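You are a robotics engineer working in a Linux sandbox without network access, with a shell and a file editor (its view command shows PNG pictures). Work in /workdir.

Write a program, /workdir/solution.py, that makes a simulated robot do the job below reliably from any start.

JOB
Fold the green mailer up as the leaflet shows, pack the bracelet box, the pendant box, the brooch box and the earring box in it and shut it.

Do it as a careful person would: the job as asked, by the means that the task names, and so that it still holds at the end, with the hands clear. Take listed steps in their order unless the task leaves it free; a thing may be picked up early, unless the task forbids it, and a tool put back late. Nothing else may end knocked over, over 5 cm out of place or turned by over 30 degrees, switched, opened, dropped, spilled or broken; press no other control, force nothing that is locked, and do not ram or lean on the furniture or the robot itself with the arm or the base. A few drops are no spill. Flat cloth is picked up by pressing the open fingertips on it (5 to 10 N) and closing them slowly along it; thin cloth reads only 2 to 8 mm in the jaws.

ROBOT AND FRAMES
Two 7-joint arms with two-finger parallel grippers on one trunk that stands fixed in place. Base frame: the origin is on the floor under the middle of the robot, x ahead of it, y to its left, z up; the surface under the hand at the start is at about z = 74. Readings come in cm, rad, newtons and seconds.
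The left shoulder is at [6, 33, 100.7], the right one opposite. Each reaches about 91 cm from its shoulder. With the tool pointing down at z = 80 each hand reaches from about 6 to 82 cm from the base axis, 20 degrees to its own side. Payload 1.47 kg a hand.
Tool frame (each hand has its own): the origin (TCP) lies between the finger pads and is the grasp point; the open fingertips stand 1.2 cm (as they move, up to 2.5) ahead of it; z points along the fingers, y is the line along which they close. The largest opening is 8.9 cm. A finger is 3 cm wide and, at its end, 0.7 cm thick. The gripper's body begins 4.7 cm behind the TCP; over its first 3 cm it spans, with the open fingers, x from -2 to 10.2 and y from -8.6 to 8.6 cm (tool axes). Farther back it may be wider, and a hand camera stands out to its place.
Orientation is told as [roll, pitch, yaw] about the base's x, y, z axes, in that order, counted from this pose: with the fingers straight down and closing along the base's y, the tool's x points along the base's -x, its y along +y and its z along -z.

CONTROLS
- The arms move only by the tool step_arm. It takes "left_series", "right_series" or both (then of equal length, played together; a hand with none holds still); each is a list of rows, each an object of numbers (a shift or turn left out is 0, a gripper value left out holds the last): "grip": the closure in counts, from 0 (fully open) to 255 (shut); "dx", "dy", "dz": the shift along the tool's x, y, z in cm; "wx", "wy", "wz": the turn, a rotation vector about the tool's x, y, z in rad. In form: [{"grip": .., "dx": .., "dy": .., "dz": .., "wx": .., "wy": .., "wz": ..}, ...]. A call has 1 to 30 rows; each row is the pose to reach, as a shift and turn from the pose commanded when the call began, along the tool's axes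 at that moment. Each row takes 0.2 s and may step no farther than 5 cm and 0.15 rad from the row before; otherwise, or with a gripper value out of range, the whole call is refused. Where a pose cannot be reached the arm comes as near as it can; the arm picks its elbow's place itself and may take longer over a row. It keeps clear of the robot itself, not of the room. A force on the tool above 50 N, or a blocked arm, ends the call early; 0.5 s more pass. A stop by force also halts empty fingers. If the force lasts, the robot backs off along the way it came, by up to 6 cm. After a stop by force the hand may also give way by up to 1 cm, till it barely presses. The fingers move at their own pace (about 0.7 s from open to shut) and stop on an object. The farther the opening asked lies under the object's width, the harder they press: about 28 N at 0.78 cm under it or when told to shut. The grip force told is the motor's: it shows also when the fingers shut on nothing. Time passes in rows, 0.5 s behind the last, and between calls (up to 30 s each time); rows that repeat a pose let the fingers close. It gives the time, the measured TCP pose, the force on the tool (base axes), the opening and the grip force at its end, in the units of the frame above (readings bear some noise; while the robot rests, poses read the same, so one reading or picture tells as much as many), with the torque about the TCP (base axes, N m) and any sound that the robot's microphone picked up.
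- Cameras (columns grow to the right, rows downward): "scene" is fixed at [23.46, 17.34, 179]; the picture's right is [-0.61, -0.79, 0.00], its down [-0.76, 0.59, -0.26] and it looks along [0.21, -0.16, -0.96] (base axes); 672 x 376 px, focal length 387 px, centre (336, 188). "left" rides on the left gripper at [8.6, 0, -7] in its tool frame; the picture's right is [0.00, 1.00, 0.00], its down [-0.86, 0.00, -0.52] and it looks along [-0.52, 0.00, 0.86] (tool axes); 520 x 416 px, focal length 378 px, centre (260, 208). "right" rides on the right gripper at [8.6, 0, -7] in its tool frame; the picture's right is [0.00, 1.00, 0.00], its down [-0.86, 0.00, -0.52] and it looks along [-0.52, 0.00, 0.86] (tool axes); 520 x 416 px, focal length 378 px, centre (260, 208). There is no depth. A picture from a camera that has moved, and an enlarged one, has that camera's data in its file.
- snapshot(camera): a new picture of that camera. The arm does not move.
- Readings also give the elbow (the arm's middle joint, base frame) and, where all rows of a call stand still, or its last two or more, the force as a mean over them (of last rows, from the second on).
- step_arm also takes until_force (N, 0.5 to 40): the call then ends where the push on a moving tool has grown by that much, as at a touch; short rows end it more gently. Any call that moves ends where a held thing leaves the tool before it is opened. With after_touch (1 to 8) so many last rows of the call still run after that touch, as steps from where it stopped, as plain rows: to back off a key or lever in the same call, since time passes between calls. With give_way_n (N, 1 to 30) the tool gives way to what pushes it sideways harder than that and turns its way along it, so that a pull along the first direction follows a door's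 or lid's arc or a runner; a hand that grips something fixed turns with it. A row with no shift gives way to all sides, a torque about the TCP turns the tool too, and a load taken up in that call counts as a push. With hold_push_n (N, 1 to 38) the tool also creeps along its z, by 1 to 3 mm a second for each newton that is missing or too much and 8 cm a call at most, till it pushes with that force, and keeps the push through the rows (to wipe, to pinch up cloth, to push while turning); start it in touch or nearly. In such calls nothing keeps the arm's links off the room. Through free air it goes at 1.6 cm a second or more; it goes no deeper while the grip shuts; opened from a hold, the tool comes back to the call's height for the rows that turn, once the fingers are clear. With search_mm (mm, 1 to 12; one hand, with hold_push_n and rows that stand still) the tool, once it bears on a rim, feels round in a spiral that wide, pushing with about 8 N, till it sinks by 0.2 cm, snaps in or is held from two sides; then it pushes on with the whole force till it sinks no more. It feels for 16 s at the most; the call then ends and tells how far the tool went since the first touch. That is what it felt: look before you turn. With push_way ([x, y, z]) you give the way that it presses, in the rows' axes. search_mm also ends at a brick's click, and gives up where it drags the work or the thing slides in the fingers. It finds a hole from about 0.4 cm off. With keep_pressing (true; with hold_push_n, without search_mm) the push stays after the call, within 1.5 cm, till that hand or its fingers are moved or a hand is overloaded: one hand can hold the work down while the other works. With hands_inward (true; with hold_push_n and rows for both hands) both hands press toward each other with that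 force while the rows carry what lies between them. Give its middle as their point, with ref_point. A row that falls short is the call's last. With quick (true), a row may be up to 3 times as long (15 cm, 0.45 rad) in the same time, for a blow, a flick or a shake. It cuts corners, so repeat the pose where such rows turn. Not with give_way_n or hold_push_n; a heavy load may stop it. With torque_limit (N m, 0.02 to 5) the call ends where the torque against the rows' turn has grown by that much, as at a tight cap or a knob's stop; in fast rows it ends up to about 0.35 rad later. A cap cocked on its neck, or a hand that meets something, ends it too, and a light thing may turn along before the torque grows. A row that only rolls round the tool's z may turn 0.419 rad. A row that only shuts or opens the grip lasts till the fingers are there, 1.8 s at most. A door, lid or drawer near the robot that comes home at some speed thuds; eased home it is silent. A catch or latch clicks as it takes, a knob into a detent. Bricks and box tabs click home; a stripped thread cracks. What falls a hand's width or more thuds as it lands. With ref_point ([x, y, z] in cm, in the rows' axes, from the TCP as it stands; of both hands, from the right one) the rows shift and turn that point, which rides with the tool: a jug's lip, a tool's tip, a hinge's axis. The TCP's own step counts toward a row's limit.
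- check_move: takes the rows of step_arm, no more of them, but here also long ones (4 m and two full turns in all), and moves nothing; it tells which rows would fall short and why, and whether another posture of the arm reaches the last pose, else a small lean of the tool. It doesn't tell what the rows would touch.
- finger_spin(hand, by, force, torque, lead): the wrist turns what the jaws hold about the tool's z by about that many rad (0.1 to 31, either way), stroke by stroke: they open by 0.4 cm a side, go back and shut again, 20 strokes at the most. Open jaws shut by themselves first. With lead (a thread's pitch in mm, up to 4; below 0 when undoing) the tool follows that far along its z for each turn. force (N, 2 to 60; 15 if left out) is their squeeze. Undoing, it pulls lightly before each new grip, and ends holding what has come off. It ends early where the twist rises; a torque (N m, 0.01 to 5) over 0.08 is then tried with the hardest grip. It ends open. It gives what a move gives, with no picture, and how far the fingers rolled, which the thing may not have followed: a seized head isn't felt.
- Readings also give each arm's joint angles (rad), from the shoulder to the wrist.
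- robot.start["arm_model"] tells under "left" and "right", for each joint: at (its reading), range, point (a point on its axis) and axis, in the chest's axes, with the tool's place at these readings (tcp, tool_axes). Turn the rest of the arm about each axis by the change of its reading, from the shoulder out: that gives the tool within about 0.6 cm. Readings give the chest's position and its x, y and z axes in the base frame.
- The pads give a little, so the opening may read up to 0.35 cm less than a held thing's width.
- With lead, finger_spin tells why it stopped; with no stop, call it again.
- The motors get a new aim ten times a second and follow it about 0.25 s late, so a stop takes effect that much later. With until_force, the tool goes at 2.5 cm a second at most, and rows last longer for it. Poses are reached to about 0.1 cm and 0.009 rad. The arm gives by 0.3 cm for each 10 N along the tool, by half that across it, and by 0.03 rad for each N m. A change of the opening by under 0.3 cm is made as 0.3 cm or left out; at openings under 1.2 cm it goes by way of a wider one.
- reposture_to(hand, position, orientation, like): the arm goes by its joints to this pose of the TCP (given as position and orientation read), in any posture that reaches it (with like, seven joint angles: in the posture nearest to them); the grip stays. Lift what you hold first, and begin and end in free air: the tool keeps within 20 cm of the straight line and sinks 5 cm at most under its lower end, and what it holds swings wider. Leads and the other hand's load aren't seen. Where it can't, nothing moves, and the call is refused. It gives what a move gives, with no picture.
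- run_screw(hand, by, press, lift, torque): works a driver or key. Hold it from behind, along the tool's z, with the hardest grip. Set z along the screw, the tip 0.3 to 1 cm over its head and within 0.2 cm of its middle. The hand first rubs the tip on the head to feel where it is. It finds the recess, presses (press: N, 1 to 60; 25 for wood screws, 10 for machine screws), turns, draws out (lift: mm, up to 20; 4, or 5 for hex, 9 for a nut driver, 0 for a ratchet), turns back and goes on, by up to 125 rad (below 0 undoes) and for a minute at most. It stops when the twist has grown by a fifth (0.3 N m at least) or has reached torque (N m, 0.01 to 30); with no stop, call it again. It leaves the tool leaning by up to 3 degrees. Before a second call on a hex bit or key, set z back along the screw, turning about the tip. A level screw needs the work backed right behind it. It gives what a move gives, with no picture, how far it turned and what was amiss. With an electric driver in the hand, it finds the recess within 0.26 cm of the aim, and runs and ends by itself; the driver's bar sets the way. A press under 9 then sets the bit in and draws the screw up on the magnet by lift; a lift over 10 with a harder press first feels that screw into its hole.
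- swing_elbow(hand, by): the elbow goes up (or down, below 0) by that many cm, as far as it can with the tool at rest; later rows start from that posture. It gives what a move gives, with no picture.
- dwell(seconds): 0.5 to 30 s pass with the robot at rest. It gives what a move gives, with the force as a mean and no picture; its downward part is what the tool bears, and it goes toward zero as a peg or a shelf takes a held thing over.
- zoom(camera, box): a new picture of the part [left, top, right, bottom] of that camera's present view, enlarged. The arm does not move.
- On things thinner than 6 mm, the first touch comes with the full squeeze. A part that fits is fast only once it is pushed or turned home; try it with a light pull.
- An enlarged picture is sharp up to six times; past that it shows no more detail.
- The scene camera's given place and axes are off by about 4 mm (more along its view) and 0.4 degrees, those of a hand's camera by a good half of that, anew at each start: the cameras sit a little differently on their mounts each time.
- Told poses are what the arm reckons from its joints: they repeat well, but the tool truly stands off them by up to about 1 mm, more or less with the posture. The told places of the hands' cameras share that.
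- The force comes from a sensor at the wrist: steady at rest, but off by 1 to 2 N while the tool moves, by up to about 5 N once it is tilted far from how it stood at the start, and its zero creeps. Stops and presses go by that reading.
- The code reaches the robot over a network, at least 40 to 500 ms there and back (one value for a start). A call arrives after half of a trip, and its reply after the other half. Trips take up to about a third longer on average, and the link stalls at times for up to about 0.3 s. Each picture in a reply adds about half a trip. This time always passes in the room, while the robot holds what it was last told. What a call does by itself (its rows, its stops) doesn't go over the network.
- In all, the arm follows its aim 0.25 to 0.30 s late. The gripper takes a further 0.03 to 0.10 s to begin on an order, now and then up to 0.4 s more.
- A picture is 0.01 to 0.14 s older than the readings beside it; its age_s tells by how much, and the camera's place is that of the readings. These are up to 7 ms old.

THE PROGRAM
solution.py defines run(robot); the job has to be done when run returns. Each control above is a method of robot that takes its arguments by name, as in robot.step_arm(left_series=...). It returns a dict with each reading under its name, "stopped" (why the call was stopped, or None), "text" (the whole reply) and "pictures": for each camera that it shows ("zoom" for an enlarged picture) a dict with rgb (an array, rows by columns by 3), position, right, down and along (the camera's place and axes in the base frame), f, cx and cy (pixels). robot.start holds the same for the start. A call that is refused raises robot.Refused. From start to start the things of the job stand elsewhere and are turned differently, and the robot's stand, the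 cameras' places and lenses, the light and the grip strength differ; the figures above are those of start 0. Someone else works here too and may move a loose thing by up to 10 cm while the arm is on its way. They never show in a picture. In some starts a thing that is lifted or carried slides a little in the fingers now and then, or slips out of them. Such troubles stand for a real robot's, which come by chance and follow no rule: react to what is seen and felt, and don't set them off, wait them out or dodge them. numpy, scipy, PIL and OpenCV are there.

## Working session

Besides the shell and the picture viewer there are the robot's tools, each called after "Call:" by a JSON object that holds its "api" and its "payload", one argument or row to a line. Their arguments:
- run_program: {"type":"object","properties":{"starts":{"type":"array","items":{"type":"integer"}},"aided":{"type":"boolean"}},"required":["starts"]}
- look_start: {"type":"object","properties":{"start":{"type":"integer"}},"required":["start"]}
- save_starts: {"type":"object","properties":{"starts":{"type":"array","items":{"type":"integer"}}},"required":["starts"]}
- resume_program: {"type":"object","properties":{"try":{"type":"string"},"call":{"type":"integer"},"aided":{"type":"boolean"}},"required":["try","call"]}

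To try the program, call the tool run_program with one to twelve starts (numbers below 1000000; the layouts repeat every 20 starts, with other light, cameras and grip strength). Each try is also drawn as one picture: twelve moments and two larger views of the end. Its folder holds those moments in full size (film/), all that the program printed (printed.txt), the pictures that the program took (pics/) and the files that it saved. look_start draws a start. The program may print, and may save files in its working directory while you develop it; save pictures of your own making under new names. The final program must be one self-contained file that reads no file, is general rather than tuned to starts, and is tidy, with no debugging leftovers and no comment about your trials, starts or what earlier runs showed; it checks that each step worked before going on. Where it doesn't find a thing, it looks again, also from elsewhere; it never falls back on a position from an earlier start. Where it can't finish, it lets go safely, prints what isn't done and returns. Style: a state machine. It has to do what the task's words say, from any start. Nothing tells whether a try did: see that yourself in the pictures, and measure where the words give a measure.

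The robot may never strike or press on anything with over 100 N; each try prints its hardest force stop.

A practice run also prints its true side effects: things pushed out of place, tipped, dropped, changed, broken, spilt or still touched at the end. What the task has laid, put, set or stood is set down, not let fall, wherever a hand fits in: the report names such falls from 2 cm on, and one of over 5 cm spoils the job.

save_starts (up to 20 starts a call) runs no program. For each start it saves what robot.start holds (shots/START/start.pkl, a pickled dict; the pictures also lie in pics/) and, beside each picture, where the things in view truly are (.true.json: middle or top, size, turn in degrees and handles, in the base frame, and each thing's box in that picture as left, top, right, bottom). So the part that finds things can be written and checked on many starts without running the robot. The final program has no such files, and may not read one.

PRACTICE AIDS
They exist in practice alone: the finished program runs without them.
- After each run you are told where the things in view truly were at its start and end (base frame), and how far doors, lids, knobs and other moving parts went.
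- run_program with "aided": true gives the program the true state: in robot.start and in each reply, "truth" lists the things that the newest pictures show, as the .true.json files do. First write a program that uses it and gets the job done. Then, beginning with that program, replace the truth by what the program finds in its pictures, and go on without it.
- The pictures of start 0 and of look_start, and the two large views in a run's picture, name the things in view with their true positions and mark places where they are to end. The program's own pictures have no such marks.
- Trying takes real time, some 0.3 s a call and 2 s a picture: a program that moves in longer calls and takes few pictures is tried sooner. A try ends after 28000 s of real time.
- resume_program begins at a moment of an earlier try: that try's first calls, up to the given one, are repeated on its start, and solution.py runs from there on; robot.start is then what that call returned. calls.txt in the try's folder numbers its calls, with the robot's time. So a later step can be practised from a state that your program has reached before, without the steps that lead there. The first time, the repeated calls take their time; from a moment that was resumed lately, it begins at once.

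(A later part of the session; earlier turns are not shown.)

```bash
cd /workdir && cat src/p7*.py && cat src/p2*.py
```

```text
# ----------------------------------------------------------------------------- the job

class State(enum.Enum):
    SURVEY = "find the mailer and the boxes"
    CLEAR = "clear the room for folding"
    BREAK_IN = "break in the long creases"
    BACK_WALL = "raise the back wall"
    FRONT_WALL = "raise the front wall"
    EARS = "fold the ears in"
    LOOSEN = "raise the side flaps"
    LEFT_WALL = "roll the left wall down"
    RIGHT_WALL = "roll the right wall down"
    PACK = "pack the boxes"
    LID_FLAPS = "fold the tuck flap and the wings"
    SHUT = "shut the lid"
    DONE = "done"


TURNS_ALLOWED = collections.defaultdict(lambda: 8, {State.CLEAR: 16, State.PACK: 24, State.LID_FLAPS: 14})
TROUBLES_IN_A_ROW = 4
LONG_WALLS = [("back",), ("front",)]


def flap(side):
    return tuple((part, side) for part in ("outer", "top", "inner"))


class Job:
    """The state machine. A state looks at what is there; it passes on if its work is done, else it acts and looks again."""

    def __init__(self, robot):
        self.rig = Rig(robot)
        self.sight = Sight(self.rig)
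        self.folder, self.packer = Folder(self.rig, self.sight), Packer(self.rig, self.sight)
        self.turns, self.done = collections.Counter(), set()
        self.overfold = {"back": None, "front": None}
        self.flat_place = self.bench = None

    def run(self, state=State.SURVEY):
        troubles = 0
        while state is not State.DONE and self.turns[state] < TURNS_ALLOWED[state] and troubles < TROUBLES_IN_A_ROW:
            self.turns[state] += 1
            try:
                self.let_go()
                state, troubles = getattr(self, state.name.lower())(), 0
            except Exception as trouble:  # whatever it is, the hands are freed and the work is looked at anew
                print(f"Trying to {state.value}: {trouble}.")
                self.sight.latest.clear()
                troubles += 1
        if state is not State.DONE:
            for _ in range(3):
                with contextlib.suppress(Trouble, self.rig.robot.Refused):
                    self.let_go()
            print("Not done:", "; ".join(s.value for s in list(State)[list(State).index(state):-1]) + ".")

    def let_go(self):
        """Frees both hands, the one that holds the mailer down last."""
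        self.rig.planned = {}
        if self.packer.holder:
            self.packer.put_back(self.folder.mailer)
        for hand in sorted(HANDS, key=lambda hand: hand != self.rig.moved_last):
            self.rig.withdraw(hand)

    def look(self, groups, from_above=False):
        """Measures the mailer's place and some creases; gives the angles of all."""
        self.folder.mailer = self.sight.find_mailer(self.folder.mailer, groups, from_above)
        return self.folder.mailer.folds

    def look_at_lid(self):
        return self.look([("lid",), ("tuck",), (("wing", 1),), (("wing", -1),)], from_above=True)

    def look_at_walls(self):
        """Ears that are folded in do not show against the card, so each is taken for that until it is seen."""
        self.assume(dict.fromkeys(EARS, 75.0))
        return self.look(LONG_WALLS + [(ear,) for ear in EARS])

    def assume(self, folds):
        """Notes the angles of creases that the cameras cannot measure."""
        self.folder.mailer = self.folder.mailer.folded(folds)

    def off_bench(self):
        mailer = self.folder.mailer
        return np.linalg.norm(mailer.origin - self.bench.origin) > 2.5 or abs(mailer.yaw) > 6

    def aside(self):
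        """Where the left arm has room to roll the left wall down."""
        y = np.clip(self.rig.room_width["left"] - 70, -17, -13)
        return Mailer(max(50, self.bench.origin[0]), y, 0)

    def box(self, name):
        self.packer.boxes[name] = self.packer.boxes[name] or self.sight.find_box(name)
        return self.packer.boxes[name]

    def spots(self, box, kept_clear, near):
        """Some places on the table with room for a box and the fingers, the nearest to a point first."""
        table, radius = self.sight.table, np.linalg.norm(box.size) / 2
        others = table.under([other for other in self.packer.boxes.values() if other and other.name != box.name], 0)
        reach = np.minimum(*[np.linalg.norm(table.cells - arm.points[1, :2], axis=2) for arm in self.rig.arms.values()])
        fitting = (table.room(table.free & ~others) > radius + 2) & (table.room(~kept_clear) > radius + 0.5) & (reach < 68)
        costs = np.linalg.norm(table.cells - near, axis=2) + 1.5 * np.abs(reach - np.clip(reach, 34, 56))
        spots = []
        for spot in table.cells[fitting][np.argsort(costs[fitting])]:
            if len(spots) < 5 and all(np.linalg.norm(spot - other) > 7 for other in spots):
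                spots.append(spot)
        return spots

    def survey(self):
        self.folder.mailer, self.packer.boxes = self.sight.survey(1 + self.turns[State.SURVEY])
        near, far = self.sight.table.free_stretch(14)
        self.rig.room_width["left"] = max(OWN_WIDTH["left"], self.sight.table.left_edge())
        y = min(0.0, self.rig.room_width["left"] - 52)
        self.flat_place = Mailer(max(near + 8, min(44, far - 31)), y, 0)
        self.bench = Mailer(max(44, near + 8), y, 0)
        return State.CLEAR

    def folding_room(self):
        """The cells that the flat mailer and the low parts of the hands will sweep."""
        table, blank = self.sight.table, self.folder.mailer
        sweep = [a.towards(b, t) for a, b in ((blank, self.flat_place), (self.flat_place, self.bench)) for t in span(0, 1, 0.1)]
        fields = [place.world([(x, y, 0) for x, y in mirrored([(near, half), (far, half)])]) for place, near, far, half in
                  ((blank, -16, 0, 7), (self.flat_place, -18, 0, 7), (self.bench, -14, 14, 28), (self.aside(), -8, 8, 16))]
        return table.under(sweep, 1.0) | table.cover(fields)

    def clear(self):
        self.look([])
        room = self.folding_room()
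        for box in [self.box(name) for name in BOX_SIZES]:
            if (self.sight.table.under([box], 0) & room).any():
                places = [box.placed(*spot, box.yaw) for spot in self.spots(box, room, box.origin[:2])]
                self.packer.shift_box(box, places, self.folder.mailer)
                return State.CLEAR
        return State.BREAK_IN

    def break_in(self):
        folds = self.look([("front",), ("back",), ("base", "back"), ("front",)])
        if folds["base"] > 10:
            self.folder.rock_onto_base()
            return State.BREAK_IN
        self.assume({"base": 0.0})
        if folds["back"] > 15 and folds["front"] > 12:
            return State.BACK_WALL
        self.folder.break_back_crease(self.flat_place)
        return State.BREAK_IN

    def next_overfold(self, wall):
        """How far to fold a long wall over: by as much more as it stands short of upright. None if it will do."""
        angle, last = self.look_at_walls()[wall], self.overfold[wall]
        if angle > 79.5:
            return None
        self.overfold[wall] = 150.5 if last is None or angle < 60 else min(162.0, last + (83 - angle) / 2)
        return self.overfold[wall]

    def back_wall(self):
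        angle = self.next_overfold("back")
        if angle is None:
            return State.FRONT_WALL
        self.folder.raise_back_wall(angle)
        return State.BACK_WALL

    def front_wall(self):
        angle = self.next_overfold("front")
        if angle is None:
            return State.EARS
        self.folder.raise_front_wall(angle)
        return State.FRONT_WALL

    def ears(self):
        folds = self.look_at_walls()
        if self.off_bench():
            self.folder.slide_to(self.bench)
            return State.EARS
        for side in (1, -1):
            if ("ears", side) not in self.done or min(folds["front ear", side], folds["back ear", side]) < 15:
                self.folder.fold_ears(side)
                self.done.add(("ears", side))
                return State.EARS
        self.assume(dict.fromkeys(EARS, 75.0))
        return State.LOOSEN

    def loosen(self):
        if self.look([*LONG_WALLS, flap(-1)[:1], flap(-1)[1:]])["outer", -1] > 15:
            return State.LEFT_WALL
        if self.off_bench():
            self.folder.slide_to(self.bench)
        else:
            self.folder.loosen_flap(-1)
        return State.LOOSEN

    def side_wall(self, side, place):
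        """True if the wall of one side is locked: it stands, and has clicked or has been pressed twice."""
        folds = self.look([*LONG_WALLS, flap(side), flap(side)[:1], flap(side)[1:], flap(-side)[:1]])
        if self.turns["locking", side] >= 2 and folds["outer", side] > 80:
            self.assume(dict.fromkeys([*flap(side), ("front ear", side), ("back ear", side)], 90.0))
            return True
        self.turns["locking", side] += 2 if self.folder.fold_side(side, place) else 1
        self.assume(dict.fromkeys(flap(side), 90.0))
        return False

    def left_wall(self):
        return State.RIGHT_WALL if self.side_wall(1, self.aside()) else State.LEFT_WALL

    def right_wall(self):
        return State.PACK if self.side_wall(-1, self.bench) else State.RIGHT_WALL

    def pack(self):
        self.look([("lid",)])
        mailer, name = self.folder.mailer, next(name for name in SLOTS if name not in self.done)
        if self.packer.boxes[name] is None and self.sight.in_tray(name, mailer):
            if self.packer.crossing:
                self.folder.clear_rim(self.packer.crossing)
            self.done.add(name)
            return State.LID_FLAPS if self.done >= set(SLOTS) else State.PACK
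        box, table, benched = self.box(name), self.sight.table, mailer.towards(self.bench, 1)
        side = math.copysign(1, benched.local(box.origin)[1])
        in_the_way = (table.under([box], 0) & table.under([benched], 2.5)).any()
        option = None if in_the_way or self.off_bench() else self.packer.packing_option(box, mailer, 0.3 + 0.7 * self.turns[name])
        if option:
            self.packer.pack_box(box, option, mailer)
        elif in_the_way != self.off_bench():  # the tray makes room for the hand, or comes back
            self.packer.boxes[name] = None
            self.folder.slide_to(self.bench.shifted(0, -9 * side * in_the_way))
        else:
            self.turns[name] += 1
            spots = self.spots(box, table.under([mailer, benched], 6), benched.world((4, 22 * side, 0))[:2])
            self.packer.make_handy(box, spots, mailer)
        return State.PACK

    def lid_flaps(self):
        folds = self.look_at_lid()
        if self.off_bench():
            self.folder.slide_to(self.bench)
            return State.LID_FLAPS
        for crease, least in (("tuck", 27), (("wing", -1), 80), (("wing", 1), 80)):
            if folds[crease] < least and self.turns[crease] < 3:
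                self.turns[crease] += 1
                if crease == "tuck":
                    self.folder.break_tuck(-1)
                    self.assume({"tuck": 58.0})
                else:
                    self.folder.fold_wing(crease[1])
                return State.LID_FLAPS
        return State.SHUT

    def shut(self):
        lid = self.look([("lid",), ("tuck",)])["lid"]
        if lid > 80 and "lid" in self.done:
            return State.DONE
        if lid < 30:
            self.folder.swing_lid(1)
        else:
            self.folder.come_onto_lid(1)
        self.assume({"lid": 90.0, "tuck": 90.0, ("wing", 1): 90.0, ("wing", -1): 90.0})
        self.folder.press_lid(1)
        self.done.add("lid")
        return State.SHUT


def run(robot):
    Job(robot).run()


# ----------------------------------------------------------------------------- moving the robot

class Trouble(Exception):
    """A step could not be done."""


Course = collections.namedtuple("Course", "mark start balls work")
CRUISE, GIVE = 27.0, 0.03
OWN_WIDTH = {"left": 48.5, "right": 64.0}  # how far out the arms go without need


class Rig:
    """The two arms: keeps track of what they were told and turns paths of poses into calls."""

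    def __init__(self, robot):
        self.robot, self.reply = robot, robot.start
        chest = np.array(self.reply["chest position"])
        self.arms = {h: ArmModel(SIDE[h], self.reply["arm_model"][h], chest, self.reply["chest axes"]) for h in HANDS}
        self.aims, self.planned, self.rest, self.moved_last = {}, {}, {}, None
        self.room_width = {"left": OWN_WIDTH["left"], "right": math.inf}
        self.rest_place = {h: vec(42, 29 * SIDE[h], TABLE + CRUISE + 2) for h in HANDS}
        for hand, arm in self.arms.items():
            self.sync(hand, grip_for(self.width(hand)))
            pose = Pose(self.rest_place[hand], rot_z(-90 * SIDE[hand]) @ TOOL_DOWN, OPEN)
            self.rest[hand] = arm.solve(pose, vec(0, -0.4, 0, 2.2, 0, 1.3, 1.6))

    def width(self, hand):
        return self.reply[hand + "_gripper_width"]

    def squeezes(self, hand):
        return self.reply[hand + "_grip_force"] > 4

    def force(self, hand):
        return np.array(self.reply[hand + "_ft_force"])

    def torque(self, hand):
        return np.array(self.reply[hand + "_torque"])

    def joints(self, hand):
        return np.array(self.reply[hand + "_joint angles"])

    def pose(self, hand):
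        axes = Rotation.from_euler("xyz", self.reply[hand + "_orientation"]).as_matrix() @ TOOL_DOWN
        return Pose(self.reply[hand + "_position"], axes, grip_for(self.width(hand)))

    def sync(self, hand, grip=None):
        """Takes the measured pose for the commanded one."""
        self.aims[hand] = self.pose(hand).with_grip(self.aims[hand].grip if grip is None else grip)

    def call(self, name, **arguments):
        self.reply = getattr(self.robot, name)(**arguments)
        return self.reply

    def picture(self, camera):
        return self.robot.snapshot(camera=camera)["pictures"][camera]

    def heard(self, sound):
        return sound in self.reply["text"]

    def rows(self, paths, step, turn):
        """The paths cut into equally many poses, no farther apart than a step."""
        now, rows = {h: self.aims[h] for h in paths}, {h: [] for h in paths}
        for i in range(max(map(len, paths.values()))):
            goals = {h: path[min(i, len(path) - 1)] for h, path in paths.items()}
            gaps = np.array([now[h].gap(goal) for h, goal in goals.items()])
            count = max(1, math.ceil((gaps / (step, turn)).max() - 1e-6))
            for h, goal in goals.items():
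                rows[h] += [now[h].towards(goal, (k + 1) / count) for k in range(count)]
            now = goals
        return rows

    def series(self, hand, poses):
        start, series = self.aims[hand], []
        for pose in poses:
            values = [*(pose.p - start.p) @ start.axes, *rotvec(start.axes.T @ pose.axes), pose.grip]
            series.append({k: round(float(v), 5) for k, v in zip(("dx", "dy", "dz", "wx", "wy", "wz", "grip"), values)})
        return series

    def move(self, paths, step=4.0, turn=0.13, **options):
        """Plays paths (lists of poses, by hand) together. True if it ended at a touch that was asked for."""
        rows, self.moved_last = self.rows(paths, step, turn), next(iter(paths))
        for hand, poses in rows.items():
            postures = self.arms[hand].follow(poses, self.joints(hand))
            if postures is not None and not self.within_room(hand, postures, 0.0):
                raise Trouble("an arm would come too near the wall")
        while any(rows.values()):
            count = min(30, int(2.8 / turn), *map(len, rows.values()))
            self.call("step_arm", **{h + "_series": self.series(h, r[:count]) for h, r in rows.items()}, **options)
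            stop, short = self.reply["stopped"], "out of reach" in self.reply["text"]
            if stop and "left the tool" in stop:
                count = min(count, int(re.search(r"row (\d+)", stop).group(1)))
            for hand, poses in rows.items():
                self.aims[hand] = poses[count - 1]
                free = np.linalg.norm(self.force(hand)) < 3.5
                if stop or short or free and self.aims[hand].gap(self.pose(hand))[0] > 0.25:
                    self.sync(hand)
                elif "hold_push_n" in options:
                    self.sync(hand)
                    self.aims[hand] = self.aims[hand].moved(-GIVE * self.force(hand))
            if short:
                raise Trouble("an arm fell short of its way")
            rows = {h: r[count:] for h, r in rows.items()}
            if stop and "left the tool" in stop:
                rows = self.rows(rows, step, turn)
            elif stop and "until_force" in options and "limit" not in stop:
                return True
            elif stop:
                raise Trouble(stop.split(";")[0])
        return False

    def go(self, hand, *poses, **options):
        return self.move({hand: list(poses)}, **options)

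    def shift(self, hand, by, **options):
        return self.go(hand, self.aims[hand].moved(by), **options)

    def grip(self, hand, grip):
        self.go(hand, self.aims[hand].with_grip(grip))

    def push(self, hand, force, way, poses=None, rows=8, **options):
        """Presses along a way with a steady force, standing still or following poses."""
        way = [float(v) for v in way @ self.aims[hand].axes]
        return self.move({hand: poses or [self.aims[hand]] * rows}, hold_push_n=force, push_way=way, **options)

    def reposture(self, hand, joints):
        tcp, tool, _, _ = self.arms[hand].forward(joints)
        angles = Rotation.from_matrix(tool @ TOOL_DOWN).as_euler("xyz")
        for _ in range(2):
            stop = self.call("reposture_to", hand=hand, position=tcp.tolist(), orientation=angles.tolist(), like=joints.tolist())["stopped"]
            self.sync(hand)
            if not stop:
                return
            if "left the tool" not in stop:
                break
        raise Trouble(stop.split(";")[0])

    def above(self, pose):
        return Pose((*pose.p[:2], max(TABLE + CRUISE, pose.p[2])), pose.axes, pose.grip)

    def within_room(self, hand, postures, margin):
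        """Whether some postures keep an arm off the side wall, or at least bring it no nearer."""
        balls = np.array([self.arms[hand].balls(joints) for joints in (self.joints(hand), *postures)])
        out = (balls[..., 1] * SIDE[hand] + BALL_RADII).max(1)
        return out.max() < max(self.room_width[hand] - margin, out[0] + 0.2)

    def can_go(self, hand, pose, then_rest=False):
        postures = self.arms[hand].follow(in_steps([self.aims[hand], pose], 4, 0.2), self.joints(hand))
        if postures is not None and then_rest:
            postures = [*postures, *np.linspace(postures[-1], self.rest[hand], 9)]
        return postures is not None and self.within_room(hand, postures, 0.8)

    def rooms(self, hand, balls):
        """Marks for how clear an arm keeps of the side wall, of its own shoulder, of the table and of the trunk."""
        out, elbow = (balls[..., 1] * SIDE[hand] + BALL_RADII).max(), balls[:, AT_ELBOW]
        return (self.room_width[hand] - 0.8 - out, 0.8 + (OWN_WIDTH[hand] - 1.6 - out) / 12,
                (np.linalg.norm(balls[:, FROM_WRIST, None] - balls[:, None, AT_SHOULDER], axis=3).min() - 11) / 4,
                (balls[:, AT_ELBOW.start:ARM_BALLS, 2].min() - TABLE - 6) / 4, (balls[..., 0].min() + 14) / 4,
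                (np.maximum(elbow[..., 0], elbow[..., 1] * SIDE[hand]).min() - 17) / 4)

    def courses(self, hand, path):
        """The ways in which an arm can go from rest along a path, each with a mark (1 is good, under 0 is bad)."""
        arm, found, top = self.arms[hand], [], self.above(path[0])
        down, work = in_steps([top, path[0]], 7, 0.25), in_steps(path, 7, 0.25)
        for seed in arm.seeds(top, self.rest[hand]):
            first = arm.solve(top, seed)
            for joints in [] if first is None else arm.swivels(top, first):
                on = arm.follow(down + work[1:], joints)
                if on is None:
                    continue
                lead = np.linspace(self.rest[hand], joints, 7)
                balls = np.array([arm.balls(j) for j in (*lead, *on)])
                swerve = np.array([arm.forward(j)[0] for j in lead]) - np.linspace(self.rest_place[hand], top.p, 7)
                mark = min(1.0, *self.rooms(hand, balls), (np.minimum(on - arm.low, arm.high - on).min() - 0.06) / 0.2,
                           (1.0 - np.abs(np.diff(on, axis=0)).max()) / 0.5,
                           (17 - np.linalg.norm(swerve, axis=1).max()) / 5, (swerve[:, 2].min() + 4) / 2)
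                found.append(Course(mark - 0.03 * np.linalg.norm((joints - self.rest[hand])[:6]), joints, balls, len(work)))
        return found

    def plan(self, paths):
        """The best courses for one path, or for two of which the second is gone while the first is under way."""
        options = [self.courses(hand, path) for hand, path in paths.items()]
        for hand in set(HANDS) - set(paths):
            options.insert(0, [Course(1.0, None, self.arms[hand].balls(self.joints(hand))[None], 1)])
        best = -math.inf, None
        for courses in itertools.product(*options):
            mark = min(course.mark for course in courses) + 0.1 * sum(course.mark for course in courses)
            if mark > best[0]:
                first, second = courses
                gaps = np.linalg.norm(first.balls[-first.work:, None, :, None] - second.balls[:, None], axis=4)
                gaps[..., ARM_BALLS:, ARM_BALLS:] = np.inf
                mark = min(mark, ((gaps - BALL_RADII[:, None] - BALL_RADII).min() + 1) / 4)
            if mark > best[0]:
                best = mark, courses[-len(paths):]
        return best

    def choose(self, options, paths_of, least=-0.3):
        """Picks the option whose paths suit the arms best; come() then takes the postures planned for them."""
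        best = least, None, None
        for option in options:
            paths = paths_of(option)
            mark, courses = self.plan(paths)
            if mark > best[0]:
                best = mark, option, dict(zip(paths, courses))
            if mark > 0.8:
                break
        if best[2] is None:
            raise Trouble("the arms cannot reach the work")
        self.planned = best[2]
        return best[1]

    def come(self, hand, pose, gap=3.0):
        """From rest to a little over a pose."""
        if hand in self.planned:
            self.reposture(hand, self.planned.pop(hand).start)
        self.go(hand, self.above(pose), *[pose.moved(UP * (gap + h)) for h in (4.5, 2.5, 1, 0)])

    def retire(self, hand):
        """Straight up, then to rest with open fingers. Where the elbow would swing out too far, it is drawn in bit by bit."""
        self.sync(hand)
        arm, top = self.arms[hand], self.above(self.aims[hand])
        if not self.can_go(hand, top, then_rest=True):  # the wrist's roll is eased off its limit on the way
            top = Pose(top.p, arm.forward(self.joints(hand) * (1, 1, 1, 1, 1, 1, 0.75))[1], top.grip)
        for pose in in_steps([self.aims[hand], top], 3, 0.3)[1:] + [top] * 3:
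            if self.can_go(hand, top, then_rest=True):
                self.go(hand, top, top.with_grip(OPEN))
                break
            joints = arm.solve(pose, self.joints(hand))
            postures = [] if joints is None else [j for j in arm.swivels(pose, joints, 1) if self.within_room(hand, [j], 0.8)]
            if postures:
                self.reposture(hand, min(postures, key=lambda j: np.linalg.norm((j - self.rest[hand])[:6])))
        else:
            self.grip(hand, OPEN)
        self.reposture(hand, self.rest[hand])

    def withdraw(self, hand):
        """Lets go of the mailer and backs away to rest, from wherever the hand is."""
        self.sync(hand)
        if self.aims[hand].grip == SHUT and self.width(hand) > 0.12:
            self.grip(hand, grip_for(self.width(hand) + 2))
        pose = self.aims[hand]
        if pose.p[2] < TABLE + CRUISE - 3:
            backs = (pose.moved(pose.axes[:, 2] * -length) for length in (7, 5, 3, 1))
            self.go(hand, next((back for back in backs if self.can_go(hand, back)), pose), step=1.5)
        if np.abs(self.joints(hand) - self.rest[hand]).max() > 0.1 or self.width(hand) < 8.5:
            self.retire(hand)
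```

```bash
cd /workdir && cat src/p3*.py; cat src/dev.py
```

```text
# ----------------------------------------------------------------------------- seeing

# Colours are told as log(red / green), log(blue / green) and log(green), each less that of the table's wood.
# Each entry is a colour and how far a pixel may lie from it.
COLOURS = {
    "wood": ((0.0, 0.0, -0.15), (0.07, 0.085, 0.65)),
    "bracelet box": ((-0.12, 0.30, -1.65), (0.22, 0.26, 0.9)),
    "pendant box": ((-0.08, 0.15, -0.1), (0.09, 0.09, 0.8)),
    "brooch box": ((0.26, 0.88, -1.2), (0.25, 0.42, 1.0)),
    "earring box": ((0.28, 0.37, -0.5), (0.18, 0.2, 0.9)),
}
LENS_PRIOR = {"scene": np.repeat((0.4, 0.007), 3), "left": np.repeat((0.2, 0.0035), 3), "right": np.repeat((0.2, 0.0035), 3)}
PIXEL_WEIGHT = 0.2


class Camera:
    """What is learnt about one camera: its error of place and aim, and how it shows wood."""

    def __init__(self, name):
        self.name, self.error, self.wood = name, np.zeros(6), None

    def wood_in(self, colours):
        guess, reach = (vec(0.15, -0.3), 0.13) if self.wood is None else (self.wood[:2], 0.05)
        for _ in range(3):
            wood = colours[(np.abs(colours[..., :2] - guess) < reach).all(2) & (colours[..., 2] > 4.2)]
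            if len(wood) < 3000:
                return vec(*guess, 5.0) if self.wood is None else self.wood
            guess, reach = np.median(wood[:, :2], 0), 0.06
        self.wood = vec(*guess, np.median(wood[:, 2]))
        return self.wood


class View:
    """One picture, with the means to tell where a point falls in it."""

    def __init__(self, camera, picture, rig):
        self.camera, self.place = camera, np.array(picture["position"], float)
        self.axes = np.column_stack([picture[k] for k in ("right", "down", "along")])
        self.f, self.centre = float(picture["f"]), vec(picture["cx"], picture["cy"]) - 0.5
        light = np.log(cv2.GaussianBlur(np.asarray(picture["rgb"], np.float32), (0, 0), 0.7) + 6)
        colours = np.dstack([light[..., 0] - light[..., 1], light[..., 2] - light[..., 1], light[..., 1]])
        self.colours = (colours - camera.wood_in(colours)).astype(np.float32)
        self.shares, self.levels = {}, {}
        self.clear = 1 - cv2.dilate(self.robot_mask(rig), np.ones((7, 7))).astype(np.float32)

    def robot_mask(self, rig):
        mask = np.zeros(self.colours.shape[:2], np.uint8)
        for hand, arm in rig.arms.items():
            pose = rig.pose(hand)
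            for corners in pose.p + HandShape.at(pose.grip).corners @ pose.axes.T:
                if ((corners - self.place) @ self.axes[:, 2]).min() > 2:
                    cv2.fillConvexPoly(mask, cv2.convexHull(self.project(corners).astype(np.int32)), 1)
            for centre, radius in zip(arm.balls(rig.joints(hand))[:ARM_BALLS], BALL_RADII):
                depth = (centre - self.place) @ self.axes[:, 2]
                if depth > 2 * radius:
                    cv2.circle(mask, tuple(map(int, self.project(centre))), int(self.f * radius / depth), 1, -1)
        return mask

    def share(self, name):
        """For each pixel, from 0 to 1, how much it looks like a thing."""
        if name not in self.shares:
            if name == "mailer":
                share = (-self.colours[..., 0] - 0.45 * np.maximum(self.colours[..., 1], 0) - 0.04) / 0.36
            else:
                colour, reach = COLOURS[name]
                share = 1.75 - 1.25 * np.linalg.norm((self.colours - colour) / reach, axis=2)
            self.shares[name] = np.clip(share, 0, 1).astype(np.float32)
        return self.shares[name]

    def eye(self):
        return self.place + self.axes @ self.camera.error[:3]

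    def project(self, points):
        local = (points - self.eye()) @ self.axes @ from_rotvec(self.camera.error[3:])
        return np.clip(self.centre + self.f * local[..., :2] / np.maximum(local[..., 2:], 0.1), -9000, 9000)

    def at(self, image, points):
        """The values of an image at a grid of points of the room; 0 outside of it."""
        return cv2.remap(image, self.project(points).astype(np.float32), None, cv2.INTER_LINEAR)

    def sample(self, name, points):
        """How much a grid of points looks like a thing; 0 where it is not in sight."""
        return self.at(self.share(name) * self.clear, points)

    def shrunk(self, image, shrink):
        size = (self.clear.shape[1] // shrink, self.clear.shape[0] // shrink)
        return cv2.GaussianBlur(cv2.resize(image, size, interpolation=cv2.INTER_AREA), (0, 0), 1.0)

    def level(self, name, shrink):
        """What is seen of a thing, and each pixel's weight: little where something else may hide it, and none on
        patches that do not adjoin the table, such as the leaflet's drawings."""
        if (name, shrink) not in self.levels:
            other = (np.max([self.share(n) for n in (name, "wood", "mailer")], axis=0) < 0.2).astype(np.uint8)
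            other = cv2.dilate(cv2.morphologyEx(other, cv2.MORPH_OPEN, np.ones((7, 7))), np.ones((5, 5)))
            patches, _ = ndimage.label(1 - other)
            on_table = np.isin(patches, np.unique(patches[cv2.erode(self.share("wood"), np.ones((5, 5))) > 0.3]))
            trust = self.clear * np.where(other, 0.3, on_table).astype(np.float32)
            self.levels[name, shrink] = self.shrunk(self.share(name), shrink), self.shrunk(trust, shrink)
        return self.levels[name, shrink]

    def drawn(self, sheets, shrink):
        """A thing's outline as this view would show it."""
        canvas, eye = np.zeros(2 * (np.array(self.clear.shape) // shrink), np.uint8), self.eye()
        scale = vec(*canvas.shape[::-1]) / self.clear.shape[::-1]
        for rim, half in sheets:
            pixels = (self.project(rim + half * np.sign((eye - rim[0]) @ half)) + 0.5) * scale - 0.5
            cv2.fillPoly(canvas, [np.round(pixels * 16).astype(np.int32)], 255, cv2.LINE_AA, 4)
        return self.shrunk(canvas.astype(np.float32) / 255, shrink)

    def misfit(self, name, sheets, shrink):
        """A thing as it would look, less what is seen. An even swelling of the outline does not count."""
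        seen, trust = self.level(name, shrink)
        drawn = sure = self.drawn(sheets, shrink)
        if name in BOX_SIZES:  # only its top is sure to show in its colour
            sure = self.drawn(sheets[:1], shrink)
            drawn = np.clip(seen, sure, drawn)
        misfit, rim = ((drawn - seen) * trust).ravel(), (sure * (1 - sure) * trust).ravel()
        return misfit - rim * np.clip(rim @ misfit / (rim @ rim + 1e-3), -1.5, 1.5)


def misfit_of(thing, views, shrink=4):
    sheets = thing.sheets()
    return sum(float(np.square(view.misfit(thing.name, sheets, shrink)).sum()) for view in views)


def likeness(thing, views):
    """From 0 to 1: how much shows in the thing's colour of a box's top, or of the mailer around what it may hold."""
    filled, whole = 0.0, 3.0
    for view in views:
        seen, trust = view.level(thing.name, 2)
        drawn = view.drawn(thing.sheets()[:1 if thing.name in BOX_SIZES else None], 2)
        if thing.name not in BOX_SIZES:
            trust = trust * (1 - view.drawn(thing.block(vec(10, 12), 3.7), 2))
        filled, whole = filled + float((np.minimum(drawn, seen) * trust).sum()), whole + float((drawn * trust).sum())
    return filled / whole


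def fit(thing, views, creases=(), cameras=(), shrinks=(4, 2, 1)):
    """Fits a thing's place, the angles of some creases and the errors of some cameras to the views."""
    own = 3 + len(creases)
    first = np.concatenate([(*thing.origin[:2], thing.yaw), [thing.folds[c] for c in creases], np.zeros(6 * len(cameras))])
    values = np.concatenate([first[:own], *[camera.error for camera in cameras]])
    spread = np.concatenate([(5, 5, 20), [25] * len(creases), *[LENS_PRIOR[camera.name] for camera in cameras]])
    steps = np.concatenate([(0.06, 0.06, 0.25 if thing.folds else 1.2), [1.0] * len(creases),
                            *[np.repeat((0.06, 0.0015), 3)] * len(cameras)])

    def made(values):
        for k, camera in enumerate(cameras):
            camera.error = values[own + 6 * k:own + 6 * k + 6]
        return thing.placed(*values[:3], zip(creases, values[3:own]))

    def misfit(view, values, sheets):
        made(values)
        return view.misfit(thing.name, sheets, shrink) * PIXEL_WEIGHT

    for shrink in shrinks:
        nudges = np.diag(steps * shrink)
        for _ in range(8):
            normal, slope, sheets = np.diag(spread ** -2.0), (values - first) / spread ** 2, made(values).sheets()
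            nudged = {(k, way): made(values + way * nudges[k]).sheets() for k in range(own) for way in (1, -1)}
            for view in views:
                used = list(range(own))
                if view.camera in cameras:
                    used += list(own + 6 * cameras.index(view.camera) + np.arange(6))
                change = np.array([sum(misfit(view, values + way * nudges[k], nudged.get((k, way), sheets))
                                       * float(way / 2 / nudges[k, k]) for way in (1, -1)) for k in used])
                normal[np.ix_(used, used)] += change @ change.T
                slope[used] += change @ misfit(view, values, sheets)
            move = -np.linalg.solve(normal, slope)
            values = values + move
            if np.abs(move / steps).max() < 0.3 * shrink:
                break
    return made(values)


def search_creases(mailer, views, groups):
    """Folds each group of creases all the way round and keeps the angle that looks best; in doubt, the one it had."""
    for group in groups:
        was = mailer.folds[group[0]]
        others = [mailer.folded(dict.fromkeys(group, angle)) for angle in range(-48 if group[0] in EARS else 0, 103, 6)]
        mailer = min([mailer, *others], key=lambda other: misfit_of(other, views) + abs(other.folds[group[0]] - was) / 30)
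    return mailer


def search_place(thing, views):
    """Walks a thing in ever smaller steps toward where it looks best."""
    least = misfit_of(thing, views, 8)
    for step in (6, 3, 1.5):
        while True:
            others = [thing.placed(*(vec(*thing.origin[:2], thing.yaw) + way * (step, step, 3 * step)))
                      for way in np.vstack([np.eye(3), -np.eye(3)])]
            misfits = [misfit_of(other, views, 8) for other in others]
            if min(misfits) >= least:
                break
            least, thing = min(misfits), others[int(np.argmin(misfits))]
    return thing


class TableMap:
    """The table from above, in cells of half a centimetre."""

    PITCH, CORNER, SHAPE = 0.5, vec(10, -65), (170, 250)

    def __init__(self):
        self.cells = self.CORNER + self.PITCH * np.stack(np.indices(self.SHAPE), -1)
        self.bare = self.free = np.ones(self.SHAPE, bool)

    def level(self, height):
        return np.dstack([self.cells, np.full(self.SHAPE, height)])

    def seen(self, name, views, height):
        return np.max([view.sample(name, self.level(height)) for view in views], axis=0)

    def note(self, views, things):
        """Marks as free where a view shows bare wood or a thing of the job, unless most views show something else."""
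        sheets, points = [sheet for thing in things for sheet in thing.sheets()], self.level(TABLE + 1.2)
        other, seen = np.zeros(self.SHAPE), np.zeros(self.SHAPE)
        for view in views:
            sure = view.clear * (cv2.dilate(view.drawn(sheets, 1), np.ones((5, 5))) < 0.05)
            other, seen = other + view.at(sure * (1 - view.share("wood")), points), seen + view.at(sure, points)
        wood = ndimage.binary_opening(self.seen("wood", views, TABLE) > 0.5)
        self.bare = ndimage.binary_closing(wood | self.under(things, 1.5))
        self.free = self.bare & ~ndimage.binary_opening(other > 0.55 * np.maximum(seen, 1), np.ones((1, 2)))

    def tall(self):
        """The cells that may hold something tall: wide patches that are not bare, away from the front edge."""
        wide = self.room(self.room(~self.bare) < 5) <= 5
        return wide & (self.cells[..., 0] > self.free_stretch(14)[0] + 12)

    def under(self, things, margin):
        """The cells under some things and within a margin of them."""
        return self.room(~self.cover([rim for thing in things for rim, _ in thing.sheets()])) <= margin

    def room(self, cells):
        """How far each of some cells lies from the nearest other one."""
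        return ndimage.distance_transform_edt(cells) * self.PITCH

    def at(self, cells, points):
        index = np.clip(np.round((points[:, :2] - self.CORNER) / self.PITCH).astype(int), 0, np.array(self.SHAPE) - 1)
        return cells[tuple(index.T)]

    def free_stretch(self, half_width):
        """From which x to which the table is free straight ahead of the robot."""
        rows, _ = ndimage.label(self.bare[:, np.abs(self.cells[0, :, 1]) <= half_width].mean(1) > 0.93)
        xs = self.cells[rows == 1 + np.bincount(rows, minlength=2)[1:].argmax(), 0, 0]
        if not len(xs):
            raise Trouble("there is no free room on the table")
        return xs[0], xs[-1]

    def left_edge(self):
        """How far the table reaches to the left, where a wall stands."""
        return self.cells[0, self.bare.sum(0) * self.PITCH > 30, 1].max(initial=0.0)

    def cover(self, rims, corner=None, shape=None):
        """The cells under some polygons."""
        cells = np.zeros(shape or self.SHAPE, np.uint8)
        for rim in rims:
            pixels = (np.asarray(rim)[:, :2] - (self.CORNER if corner is None else corner)) / self.PITCH
            cv2.fillPoly(cells, [np.round(pixels[:, ::-1] * 16).astype(np.int32)], 1, cv2.LINE_8, 4)
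        return cells > 0

    def find(self, thing, views, yaws):
        """A flat thing where its outline is best filled with its colour and lined with the ground; or None."""
        height = thing.origin[2] + thing.height
        own, wood, card = (self.seen(name, views, height) for name in (thing.name, "wood", "mailer"))
        evidence, best = own - np.maximum(wood, card - own), (0.45, None)
        for yaw in yaws:
            rims = [sheet[0] for sheet in thing.placed(0, 0, yaw).sheets()]
            reach = int(np.abs(np.vstack(rims)[:, :2]).max() / self.PITCH) + 6
            inside = self.cover(rims, -self.PITCH * vec(reach, reach), (2 * reach + 1,) * 2)
            core, ring = ndimage.binary_erosion(inside), ndimage.binary_dilation(inside, iterations=3) & ~inside
            marks = np.minimum(*[cv2.filter2D(evidence * sign, -1, (part / part.sum()).astype(np.float32),
                                              borderType=cv2.BORDER_CONSTANT) for sign, part in ((1, core), (-1, ring))])
            marks *= self.bare
            if marks.max() > best[0]:
                best = marks.max(), thing.placed(*self.cells[np.unravel_index(marks.argmax(), self.SHAPE)], yaw)
        return best[1]


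class Sight:
    """Finds the things of the job in the cameras' pictures."""

    # Places (x, y) and rolls of the left hand from which it looks about; the right hand's are their mirror images.
    OUTLOOKS = ((50, 24, 180), (44, 24, 0), (56, 32, 0), (42, 38, 180), (54, 14, 0))

    def __init__(self, rig):
        self.rig, self.table = rig, TableMap()
        self.cameras = {name: Camera(name) for name in LENS_PRIOR}
        self.latest, self.latest_reply = {}, None

    def views(self, *names):
        """The cameras' views; a picture is only taken anew once the robot has moved."""
        if self.latest_reply is not self.rig.reply:
            self.latest, self.latest_reply = {}, self.rig.reply
        for name in sorted(set(names or self.cameras) - set(self.latest)):
            self.latest[name] = View(self.cameras[name], self.rig.picture(name), self.rig)
        return [self.latest[name] for name in names or self.cameras]

    def views_from(self, outlook, hands=HANDS):
        views, (x, y, roll) = [], outlook
        for hand in hands:
            courses = self.rig.courses(hand, [Pose((x, y * SIDE[hand], TABLE + 34), rot_z(roll) @ TOOL_DOWN, OPEN)])
            if courses and max(course.mark for course in courses) > -0.3:
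                self.rig.reposture(hand, max(courses, key=lambda course: course.mark).start)
                views += self.views(hand)
                self.rig.reposture(hand, self.rig.rest[hand])
        return views

    def survey(self, outlooks):
        """Finds the flat mailer, learns the cameras' errors from it and maps the free table."""
        self.table = TableMap()
        for camera in self.cameras.values():
            camera.error = np.zeros(6)
        views = sum(map(self.views_from, self.OUTLOOKS[:outlooks]), []) + self.views()
        blank = self.table.find(Mailer(0, 0, 0), views, range(-180, 180, 6))
        if blank is None:
            raise Trouble("the flat mailer is not to be seen")
        blank = fit(fit(blank, views, shrinks=(4, 2)), views, cameras=list(self.cameras.values()), shrinks=(2, 1))
        if likeness(blank, views) < 0.92:
            raise Trouble("the pictures do not agree on where the mailer lies")
        boxes = {name: self.box_in(name, views) for name in BOX_SIZES}
        self.table.note(views, [blank, *filter(None, boxes.values())])
        return blank, boxes

    def box_in(self, name, views, edges=()):
        """A box as it lies flat or, if that looks clearly better, stands on one of some edges; or None."""
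        boxes = [self.table.find(box, views, range(0, 180, 10)) for box in (Box(name), *map(Box(name).on_edge, edges))]
        boxes = [fit(box, [view for view in views if likeness(box, [view]) > 0.4], shrinks=(2, 1)) for box in boxes if box]
        return min(boxes, key=lambda box: misfit_of(box, views) + 20 * box.stands, default=None)

    def find_box(self, name):
        """Looks for a box from where the hands are, then from elsewhere; seen aslant, a flat box may seem to stand."""
        views = self.views()
        box = self.box_in(name, views, (0, 1))
        for outlook in self.OUTLOOKS:
            if box is None or box.stands:
                views += self.views_from(outlook)
                box = self.box_in(name, views, (0, 1))
        if box is None:
            raise Trouble(f"the {name} is not to be seen")
        return box

    def find_mailer(self, guess, groups, from_above=False):
        """The mailer, with the angles of some groups of creases measured anew."""
        views = self.views_from((guess.origin[0] - 3, -guess.origin[1], 0), ["right"]) if from_above else []
        views, creases = views + self.views(), list(dict.fromkeys(itertools.chain(*groups)))
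        for outlook in (None, *self.OUTLOOKS[:2]):
            views += self.views_from(outlook) if outlook else []
            fits = [fit(search_creases(start, views, groups), views, creases) for start in {guess, search_place(guess, views)}]
            mailer = min(fits, key=lambda other: misfit_of(other, views))
            if likeness(mailer, views) > 0.84:
                return mailer
        raise Trouble("the mailer does not look as it should")

    def confirm(self, mailer, busy):
        """Makes sure, while one hand is busy, that the mailer still lies where it was seen."""
        found = fit(mailer, self.views("scene", HAND[-SIDE[busy]]), shrinks=(8, 4))
        if np.linalg.norm(found.origin - mailer.origin) > 0.7 or abs(found.yaw - mailer.yaw) > 2.5:
            raise Trouble("the mailer has moved")

    def in_tray(self, name, mailer):
        """Whether a box shows inside the tray."""
        grid = np.stack(np.meshgrid(np.arange(-5.25, 5.5, 0.5), np.arange(-8.25, 8.5, 0.5), [2.8]), -1)[:, :, 0]
        areas = [view.sample(name, mailer.world(grid)).sum() / 4 for view in self.views()]
        return np.median(areas) > 0.36 * math.prod(BOX_SIZES[name])


np.set_printoptions(precision=2, suppress=True, linewidth=200)
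import pickle, time, traceback, base64, zlib
LOG=open('log.txt','w'); TX=open('texts.txt','w'); TR=open('trace.txt','w')
def log(*a): print(*a,file=LOG,flush=True); print(*a,file=TR,flush=True)
def trace(*a): print(*a,file=TR,flush=True)
TRUTH={}; FRESH=set(); JOB=[]; NCALL=[0]; RESUME=None; STOP_AT=None; PICS=[]
def note(r):
    new={t['name']:t for t in r.get('truth',[]) or []}
    TRUTH.update(new)
    if 'green mailer' not in new: return
    FRESH.clear(); FRESH.update(new)
    ax=rot_z(new['green mailer']['yaw']+90); c=np.array(new['green mailer']['centre'])
    flat=c[2]<74.35
    def put(k,v):
        if tname(k) not in new and flat: TRUTH[tname(k)]={'now':v}; FRESH.add(tname(k))
    def up(k,end):
        a=np.array(new[tname(k)]['axis'])@ax*k[1]*end; return math.degrees(math.atan2(a[2],end*a[0]))
    for s in (1,-1):
        for w,end in (('front',-1),('back',1)):
            if tname((w+' ear',s)) in new: put(w,up((w+' ear',s),end))
        if tname(('top',s)) in new:
            p=(np.array(new[tname(('top',s))]['pivot'])-c)@ax; put(('outer',s),math.degrees(math.atan2(p[2],s*p[1]-9.83)))
    for s in (1,-1):
        if tname(('wing',s)) in new and tname('back') in TRUTH: put('lid',wrap(up(('wing',s),1)-TRUTH[tname('back')]['now']))
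NAMES={'base':'base','front':'front wall','back':'back wall','lid':'lid','tuck':'tuck flap','front ear':'front ear','back ear':'back ear','outer':'outer wall','top':'wall top','inner':'inner wall','wing':'lid wing'}
def tname(k): return 'green mailer '+(NAMES[k] if isinstance(k,str) else HAND[k[1]]+' '+NAMES[k[0]])
def tfolds(): return {k:TRUTH[tname(k)]['now'] for k in PANELS if k!='base' and tname(k) in TRUTH}
def short(k): return k[:2] if isinstance(k,str) else HAND[k[1]][0].upper()+''.join(w[0] for w in k[0].split())
def ang(least=1.5): return ' '.join('%s%s%.1f'%(short(k),'=' if tname(k) in FRESH else '~',v) for k,v in tfolds().items() if abs(v)>least)
def tmailer():
    t=TRUTH['green mailer']; return Mailer(t['centre'][0],t['centre'][1],wrap(t['yaw']+90)).folded(tfolds())

class Proxy:
    def __init__(s,r):
        s.r=r; s.Refused=r.Refused; s.start=r.start
        if not r.start.get('arm_model'): s.start=dict(r.start); s.start['arm_model']=RESUME['arms']
    def __getattr__(s,name):
        def f(**a):
            NCALL[0]+=1; old={n:t['centre'] for n,t in TRUTH.items() if n in (*BOX_SIZES,'green mailer')}
            r=getattr(s.r,name)(**a); note(r); print('#',NCALL[0],name,r['text'],file=TX,flush=True)
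            if name=='snapshot':
                PICS.append(dict(n=NCALL[0],cam=a['camera'],pic={k:np.array(v) for k,v in dict(r['pictures'][a['camera']]).items()},reply={k:v for k,v in JOB[0].rig.reply.items() if k.startswith(('left_','right_'))})); del PICS[:-9]
                return r
            j=JOB[0]; j.rig.reply=r; m=j.folder.mailer or Mailer(0,0,0)
            for h in HANDS:
                if h+'_series' in a or a.get('hand')==h:
                    p=j.rig.pose(h); t=TRUTH.get('green mailer')
                    trace('   #%d'%NCALL[0],name[:4],h[0],len(a.get(h+'_series',[])),m.local(p.point(pad_edge(p.grip,0))),'F',np.round(j.rig.force(h)@m.axes,1),'w%.2f'%j.rig.width(h),
                          *['%s=%g'%(k[:5],v) for k,v in a.items() if k in('hold_push_n','until_force')],*(['|',m.local(t['centre']),'%.0f'%wrap(t['yaw']+90-m.yaw),ang()] if t else []))
            for l in r['text'].split('\n'):
                if 'out of reach' in l: log('   SHORT #%d'%NCALL[0],l[40:160])
                if 'leant' in l: log('   LEANT #%d'%NCALL[0],l[-70:])
                if l.startswith('heard'): log('   #%d'%NCALL[0],l)
            if r.get('stopped') and not ('until_force' in a and 'limit' not in r['stopped']): (trace if 'left the tool' in r['stopped'] and not j.packer.holder else log)('   STOP #%d'%NCALL[0],r['stopped'][:90])
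            for n,c in old.items():
                d=np.linalg.norm(np.array(TRUTH[n]['centre'])-c)
                if d>1.5: trace('   MOVED #%d'%NCALL[0],n,c,TRUTH[n]['centre'])
            return r
        return f
def thing_state(t): return t and (t.name,*t.origin,t.yaw,dict(t.folds))
def thing_from(s): return s and (Mailer(s[1],s[2],s[4]).folded(s[5]) if s[0]=='mailer' else Box(s[0],s[1:4],s[4]))
def job_state(j,name):
    return dict(state=name,n=NCALL[0],arms=j.robot.start['arm_model'],mailer=thing_state(j.folder.mailer),boxes={n:thing_state(b) for n,b in j.packer.boxes.items()},
        cams={n:(c.error,c.wood) for n,c in j.sight.cameras.items()},free=np.packbits(j.sight.table.free),bare=np.packbits(j.sight.table.bare),turns={k:v for k,v in j.turns.items() if not isinstance(k,State)},done=set(j.done),overfold=dict(j.overfold),places=[thing_state(j.flat_place),thing_state(j.bench)])
def restore(j,s):
    NCALL[0]=s['n']; j.folder.mailer=thing_from(s['mailer']); j.packer.boxes={n:thing_from(b) for n,b in s['boxes'].items()}
    for n,c in j.sight.cameras.items(): c.error,c.wood=s['cams'][n]
    j.sight.table.free=np.unpackbits(s['free'])[:170*250].reshape(170,250)>0; j.sight.table.bare=np.unpackbits(s.get('bare',s['free']))[:170*250].reshape(170,250)>0; j.turns.update(s.get('turns',{})); j.done=s['done']; j.overfold=s['overfold']; j.flat_place,j.bench=map(thing_from,s['places']); j.rig.room_width['left']=max(48.5,j.sight.table.left_edge())
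STATES={}
class Halt(BaseException): pass
def wrap_state(name):
    f=getattr(Job,name)
    def g(j):
        STATES[NCALL[0]]=job_state(j,name); pickle.dump(STATES,open('states.pkl','wb'))
        if STOP_AT==name: raise Halt()
        log('%s #%d t%.0f'%(name.upper(),NCALL[0],j.rig.reply['time_s']))
        try: return f(j)
        except Exception as e:
            log('  !!',repr(e)[:150],'#%d'%NCALL[0]); pickle.dump(PICS,open('pics_%d.pkl'%NCALL[0],'wb'))
            if not isinstance(e,Trouble): log(traceback.format_exc()[-700:])
            raise
    setattr(Job,name,g)
for _s in list(State)[:-1]: wrap_state(_s.name.lower())
def after(cls,name,show):
    f=getattr(cls,name)
    def g(*a,**k):
        r=f(*a,**k); show(r,*a); return r
    setattr(cls,name,g)
def show_mailer(m,sight,guess=None,groups=(),above=0):
    t=TRUTH.get('green mailer'); T=tfolds()
    log('   seen',np.round(vec(*m.origin[:2],m.yaw),1),'L%.2f'%likeness(m,list(sight.latest.values())),*(['err',np.round(vec(*(m.origin[:2]-t['centre'][:2]),wrap(m.yaw-t['yaw']-90)),1)] if t else []),
        *['%s %.0f%s'%(short(k),m.folds[k],'(%.0f)'%T[k] if tname(k) in FRESH else '') for k in dict.fromkeys(itertools.chain(*groups))])
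    trace('   truth',ang())
    if KEEP: pickle.dump(PICS[-4 if above else -3:],open('look_%d.pkl'%NCALL[0],'wb'))
KEEP=False
after(Sight,'find_mailer',show_mailer); after(Sight,'survey',lambda r,s,n: (show_mailer(r[0],s),log('   stretch',s.table.free_stretch(14))))
def show_box(b,s,name,views,e=0):
    t=TRUTH.get(name); (log if b and b.stands else trace)('   box',name,len(views),b and b.stands and '!! STANDS' or '',b and np.round(vec(*b.origin[:2],b.yaw),1),*(['err',np.round(vec(*(b.origin[:2]-t['centre'][:2]),wrap(b.yaw-t['yaw'],90)),1)] if t and b else []))
after(Sight,'box_in',show_box)
after(Packer,'slide_in_hand',lambda r,*a: trace('   slide',r)); after(Sight,'in_tray',lambda r,s,n,m: log('   in',r))
def show_put(r,p,box,*a):
    t=TRUTH.get(box.name); m=JOB[0].folder.mailer
    log('   put',box.name[:3],np.round(box.origin[:2]),*([m.local(t['centre']),'%.0f'%wrap(t['yaw']-m.yaw,90)] if t else []))
after(Packer,"pack_box",show_put); after(Packer,'shift_box',show_put)
_likeness=likeness
def likeness(t,v):
    import sys; r=_likeness(t,v); n=sys._getframe(1).f_code.co_name
    if n in ('pick','slide_in_hand'): trace('   like',n,t.name[:3],'%.2f'%r)
    return r
_choose=Rig.choose
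def choose(rig,options,paths_of,*a):
    marks=[]; plan=rig.plan
    def p(paths): r=plan(paths); marks.append(round(r[0],1)); return r
    rig.plan=p
    try: r=_choose(rig,options,paths_of,*a); return r
    finally:
        del rig.plan
        if marks: (log if max(marks)<0.1 else trace)('   marks',*marks)
Rig.choose=choose
def run(robot):
    note(robot.start); t0=time.time(); j=Job(Proxy(robot)); j.robot=j.rig.robot; JOB.append(j)
    try:
        if RESUME: restore(j,RESUME); j.run(State[RESUME['state'].upper().replace('TUCK','LID_FLAPS')])
        else: j.run()
    except Halt: pass
    log('END #%d t%.0f real %.0f cpu %.0f'%(NCALL[0],j.rig.reply['time_s'],time.time()-t0,time.process_time()),ang())
```

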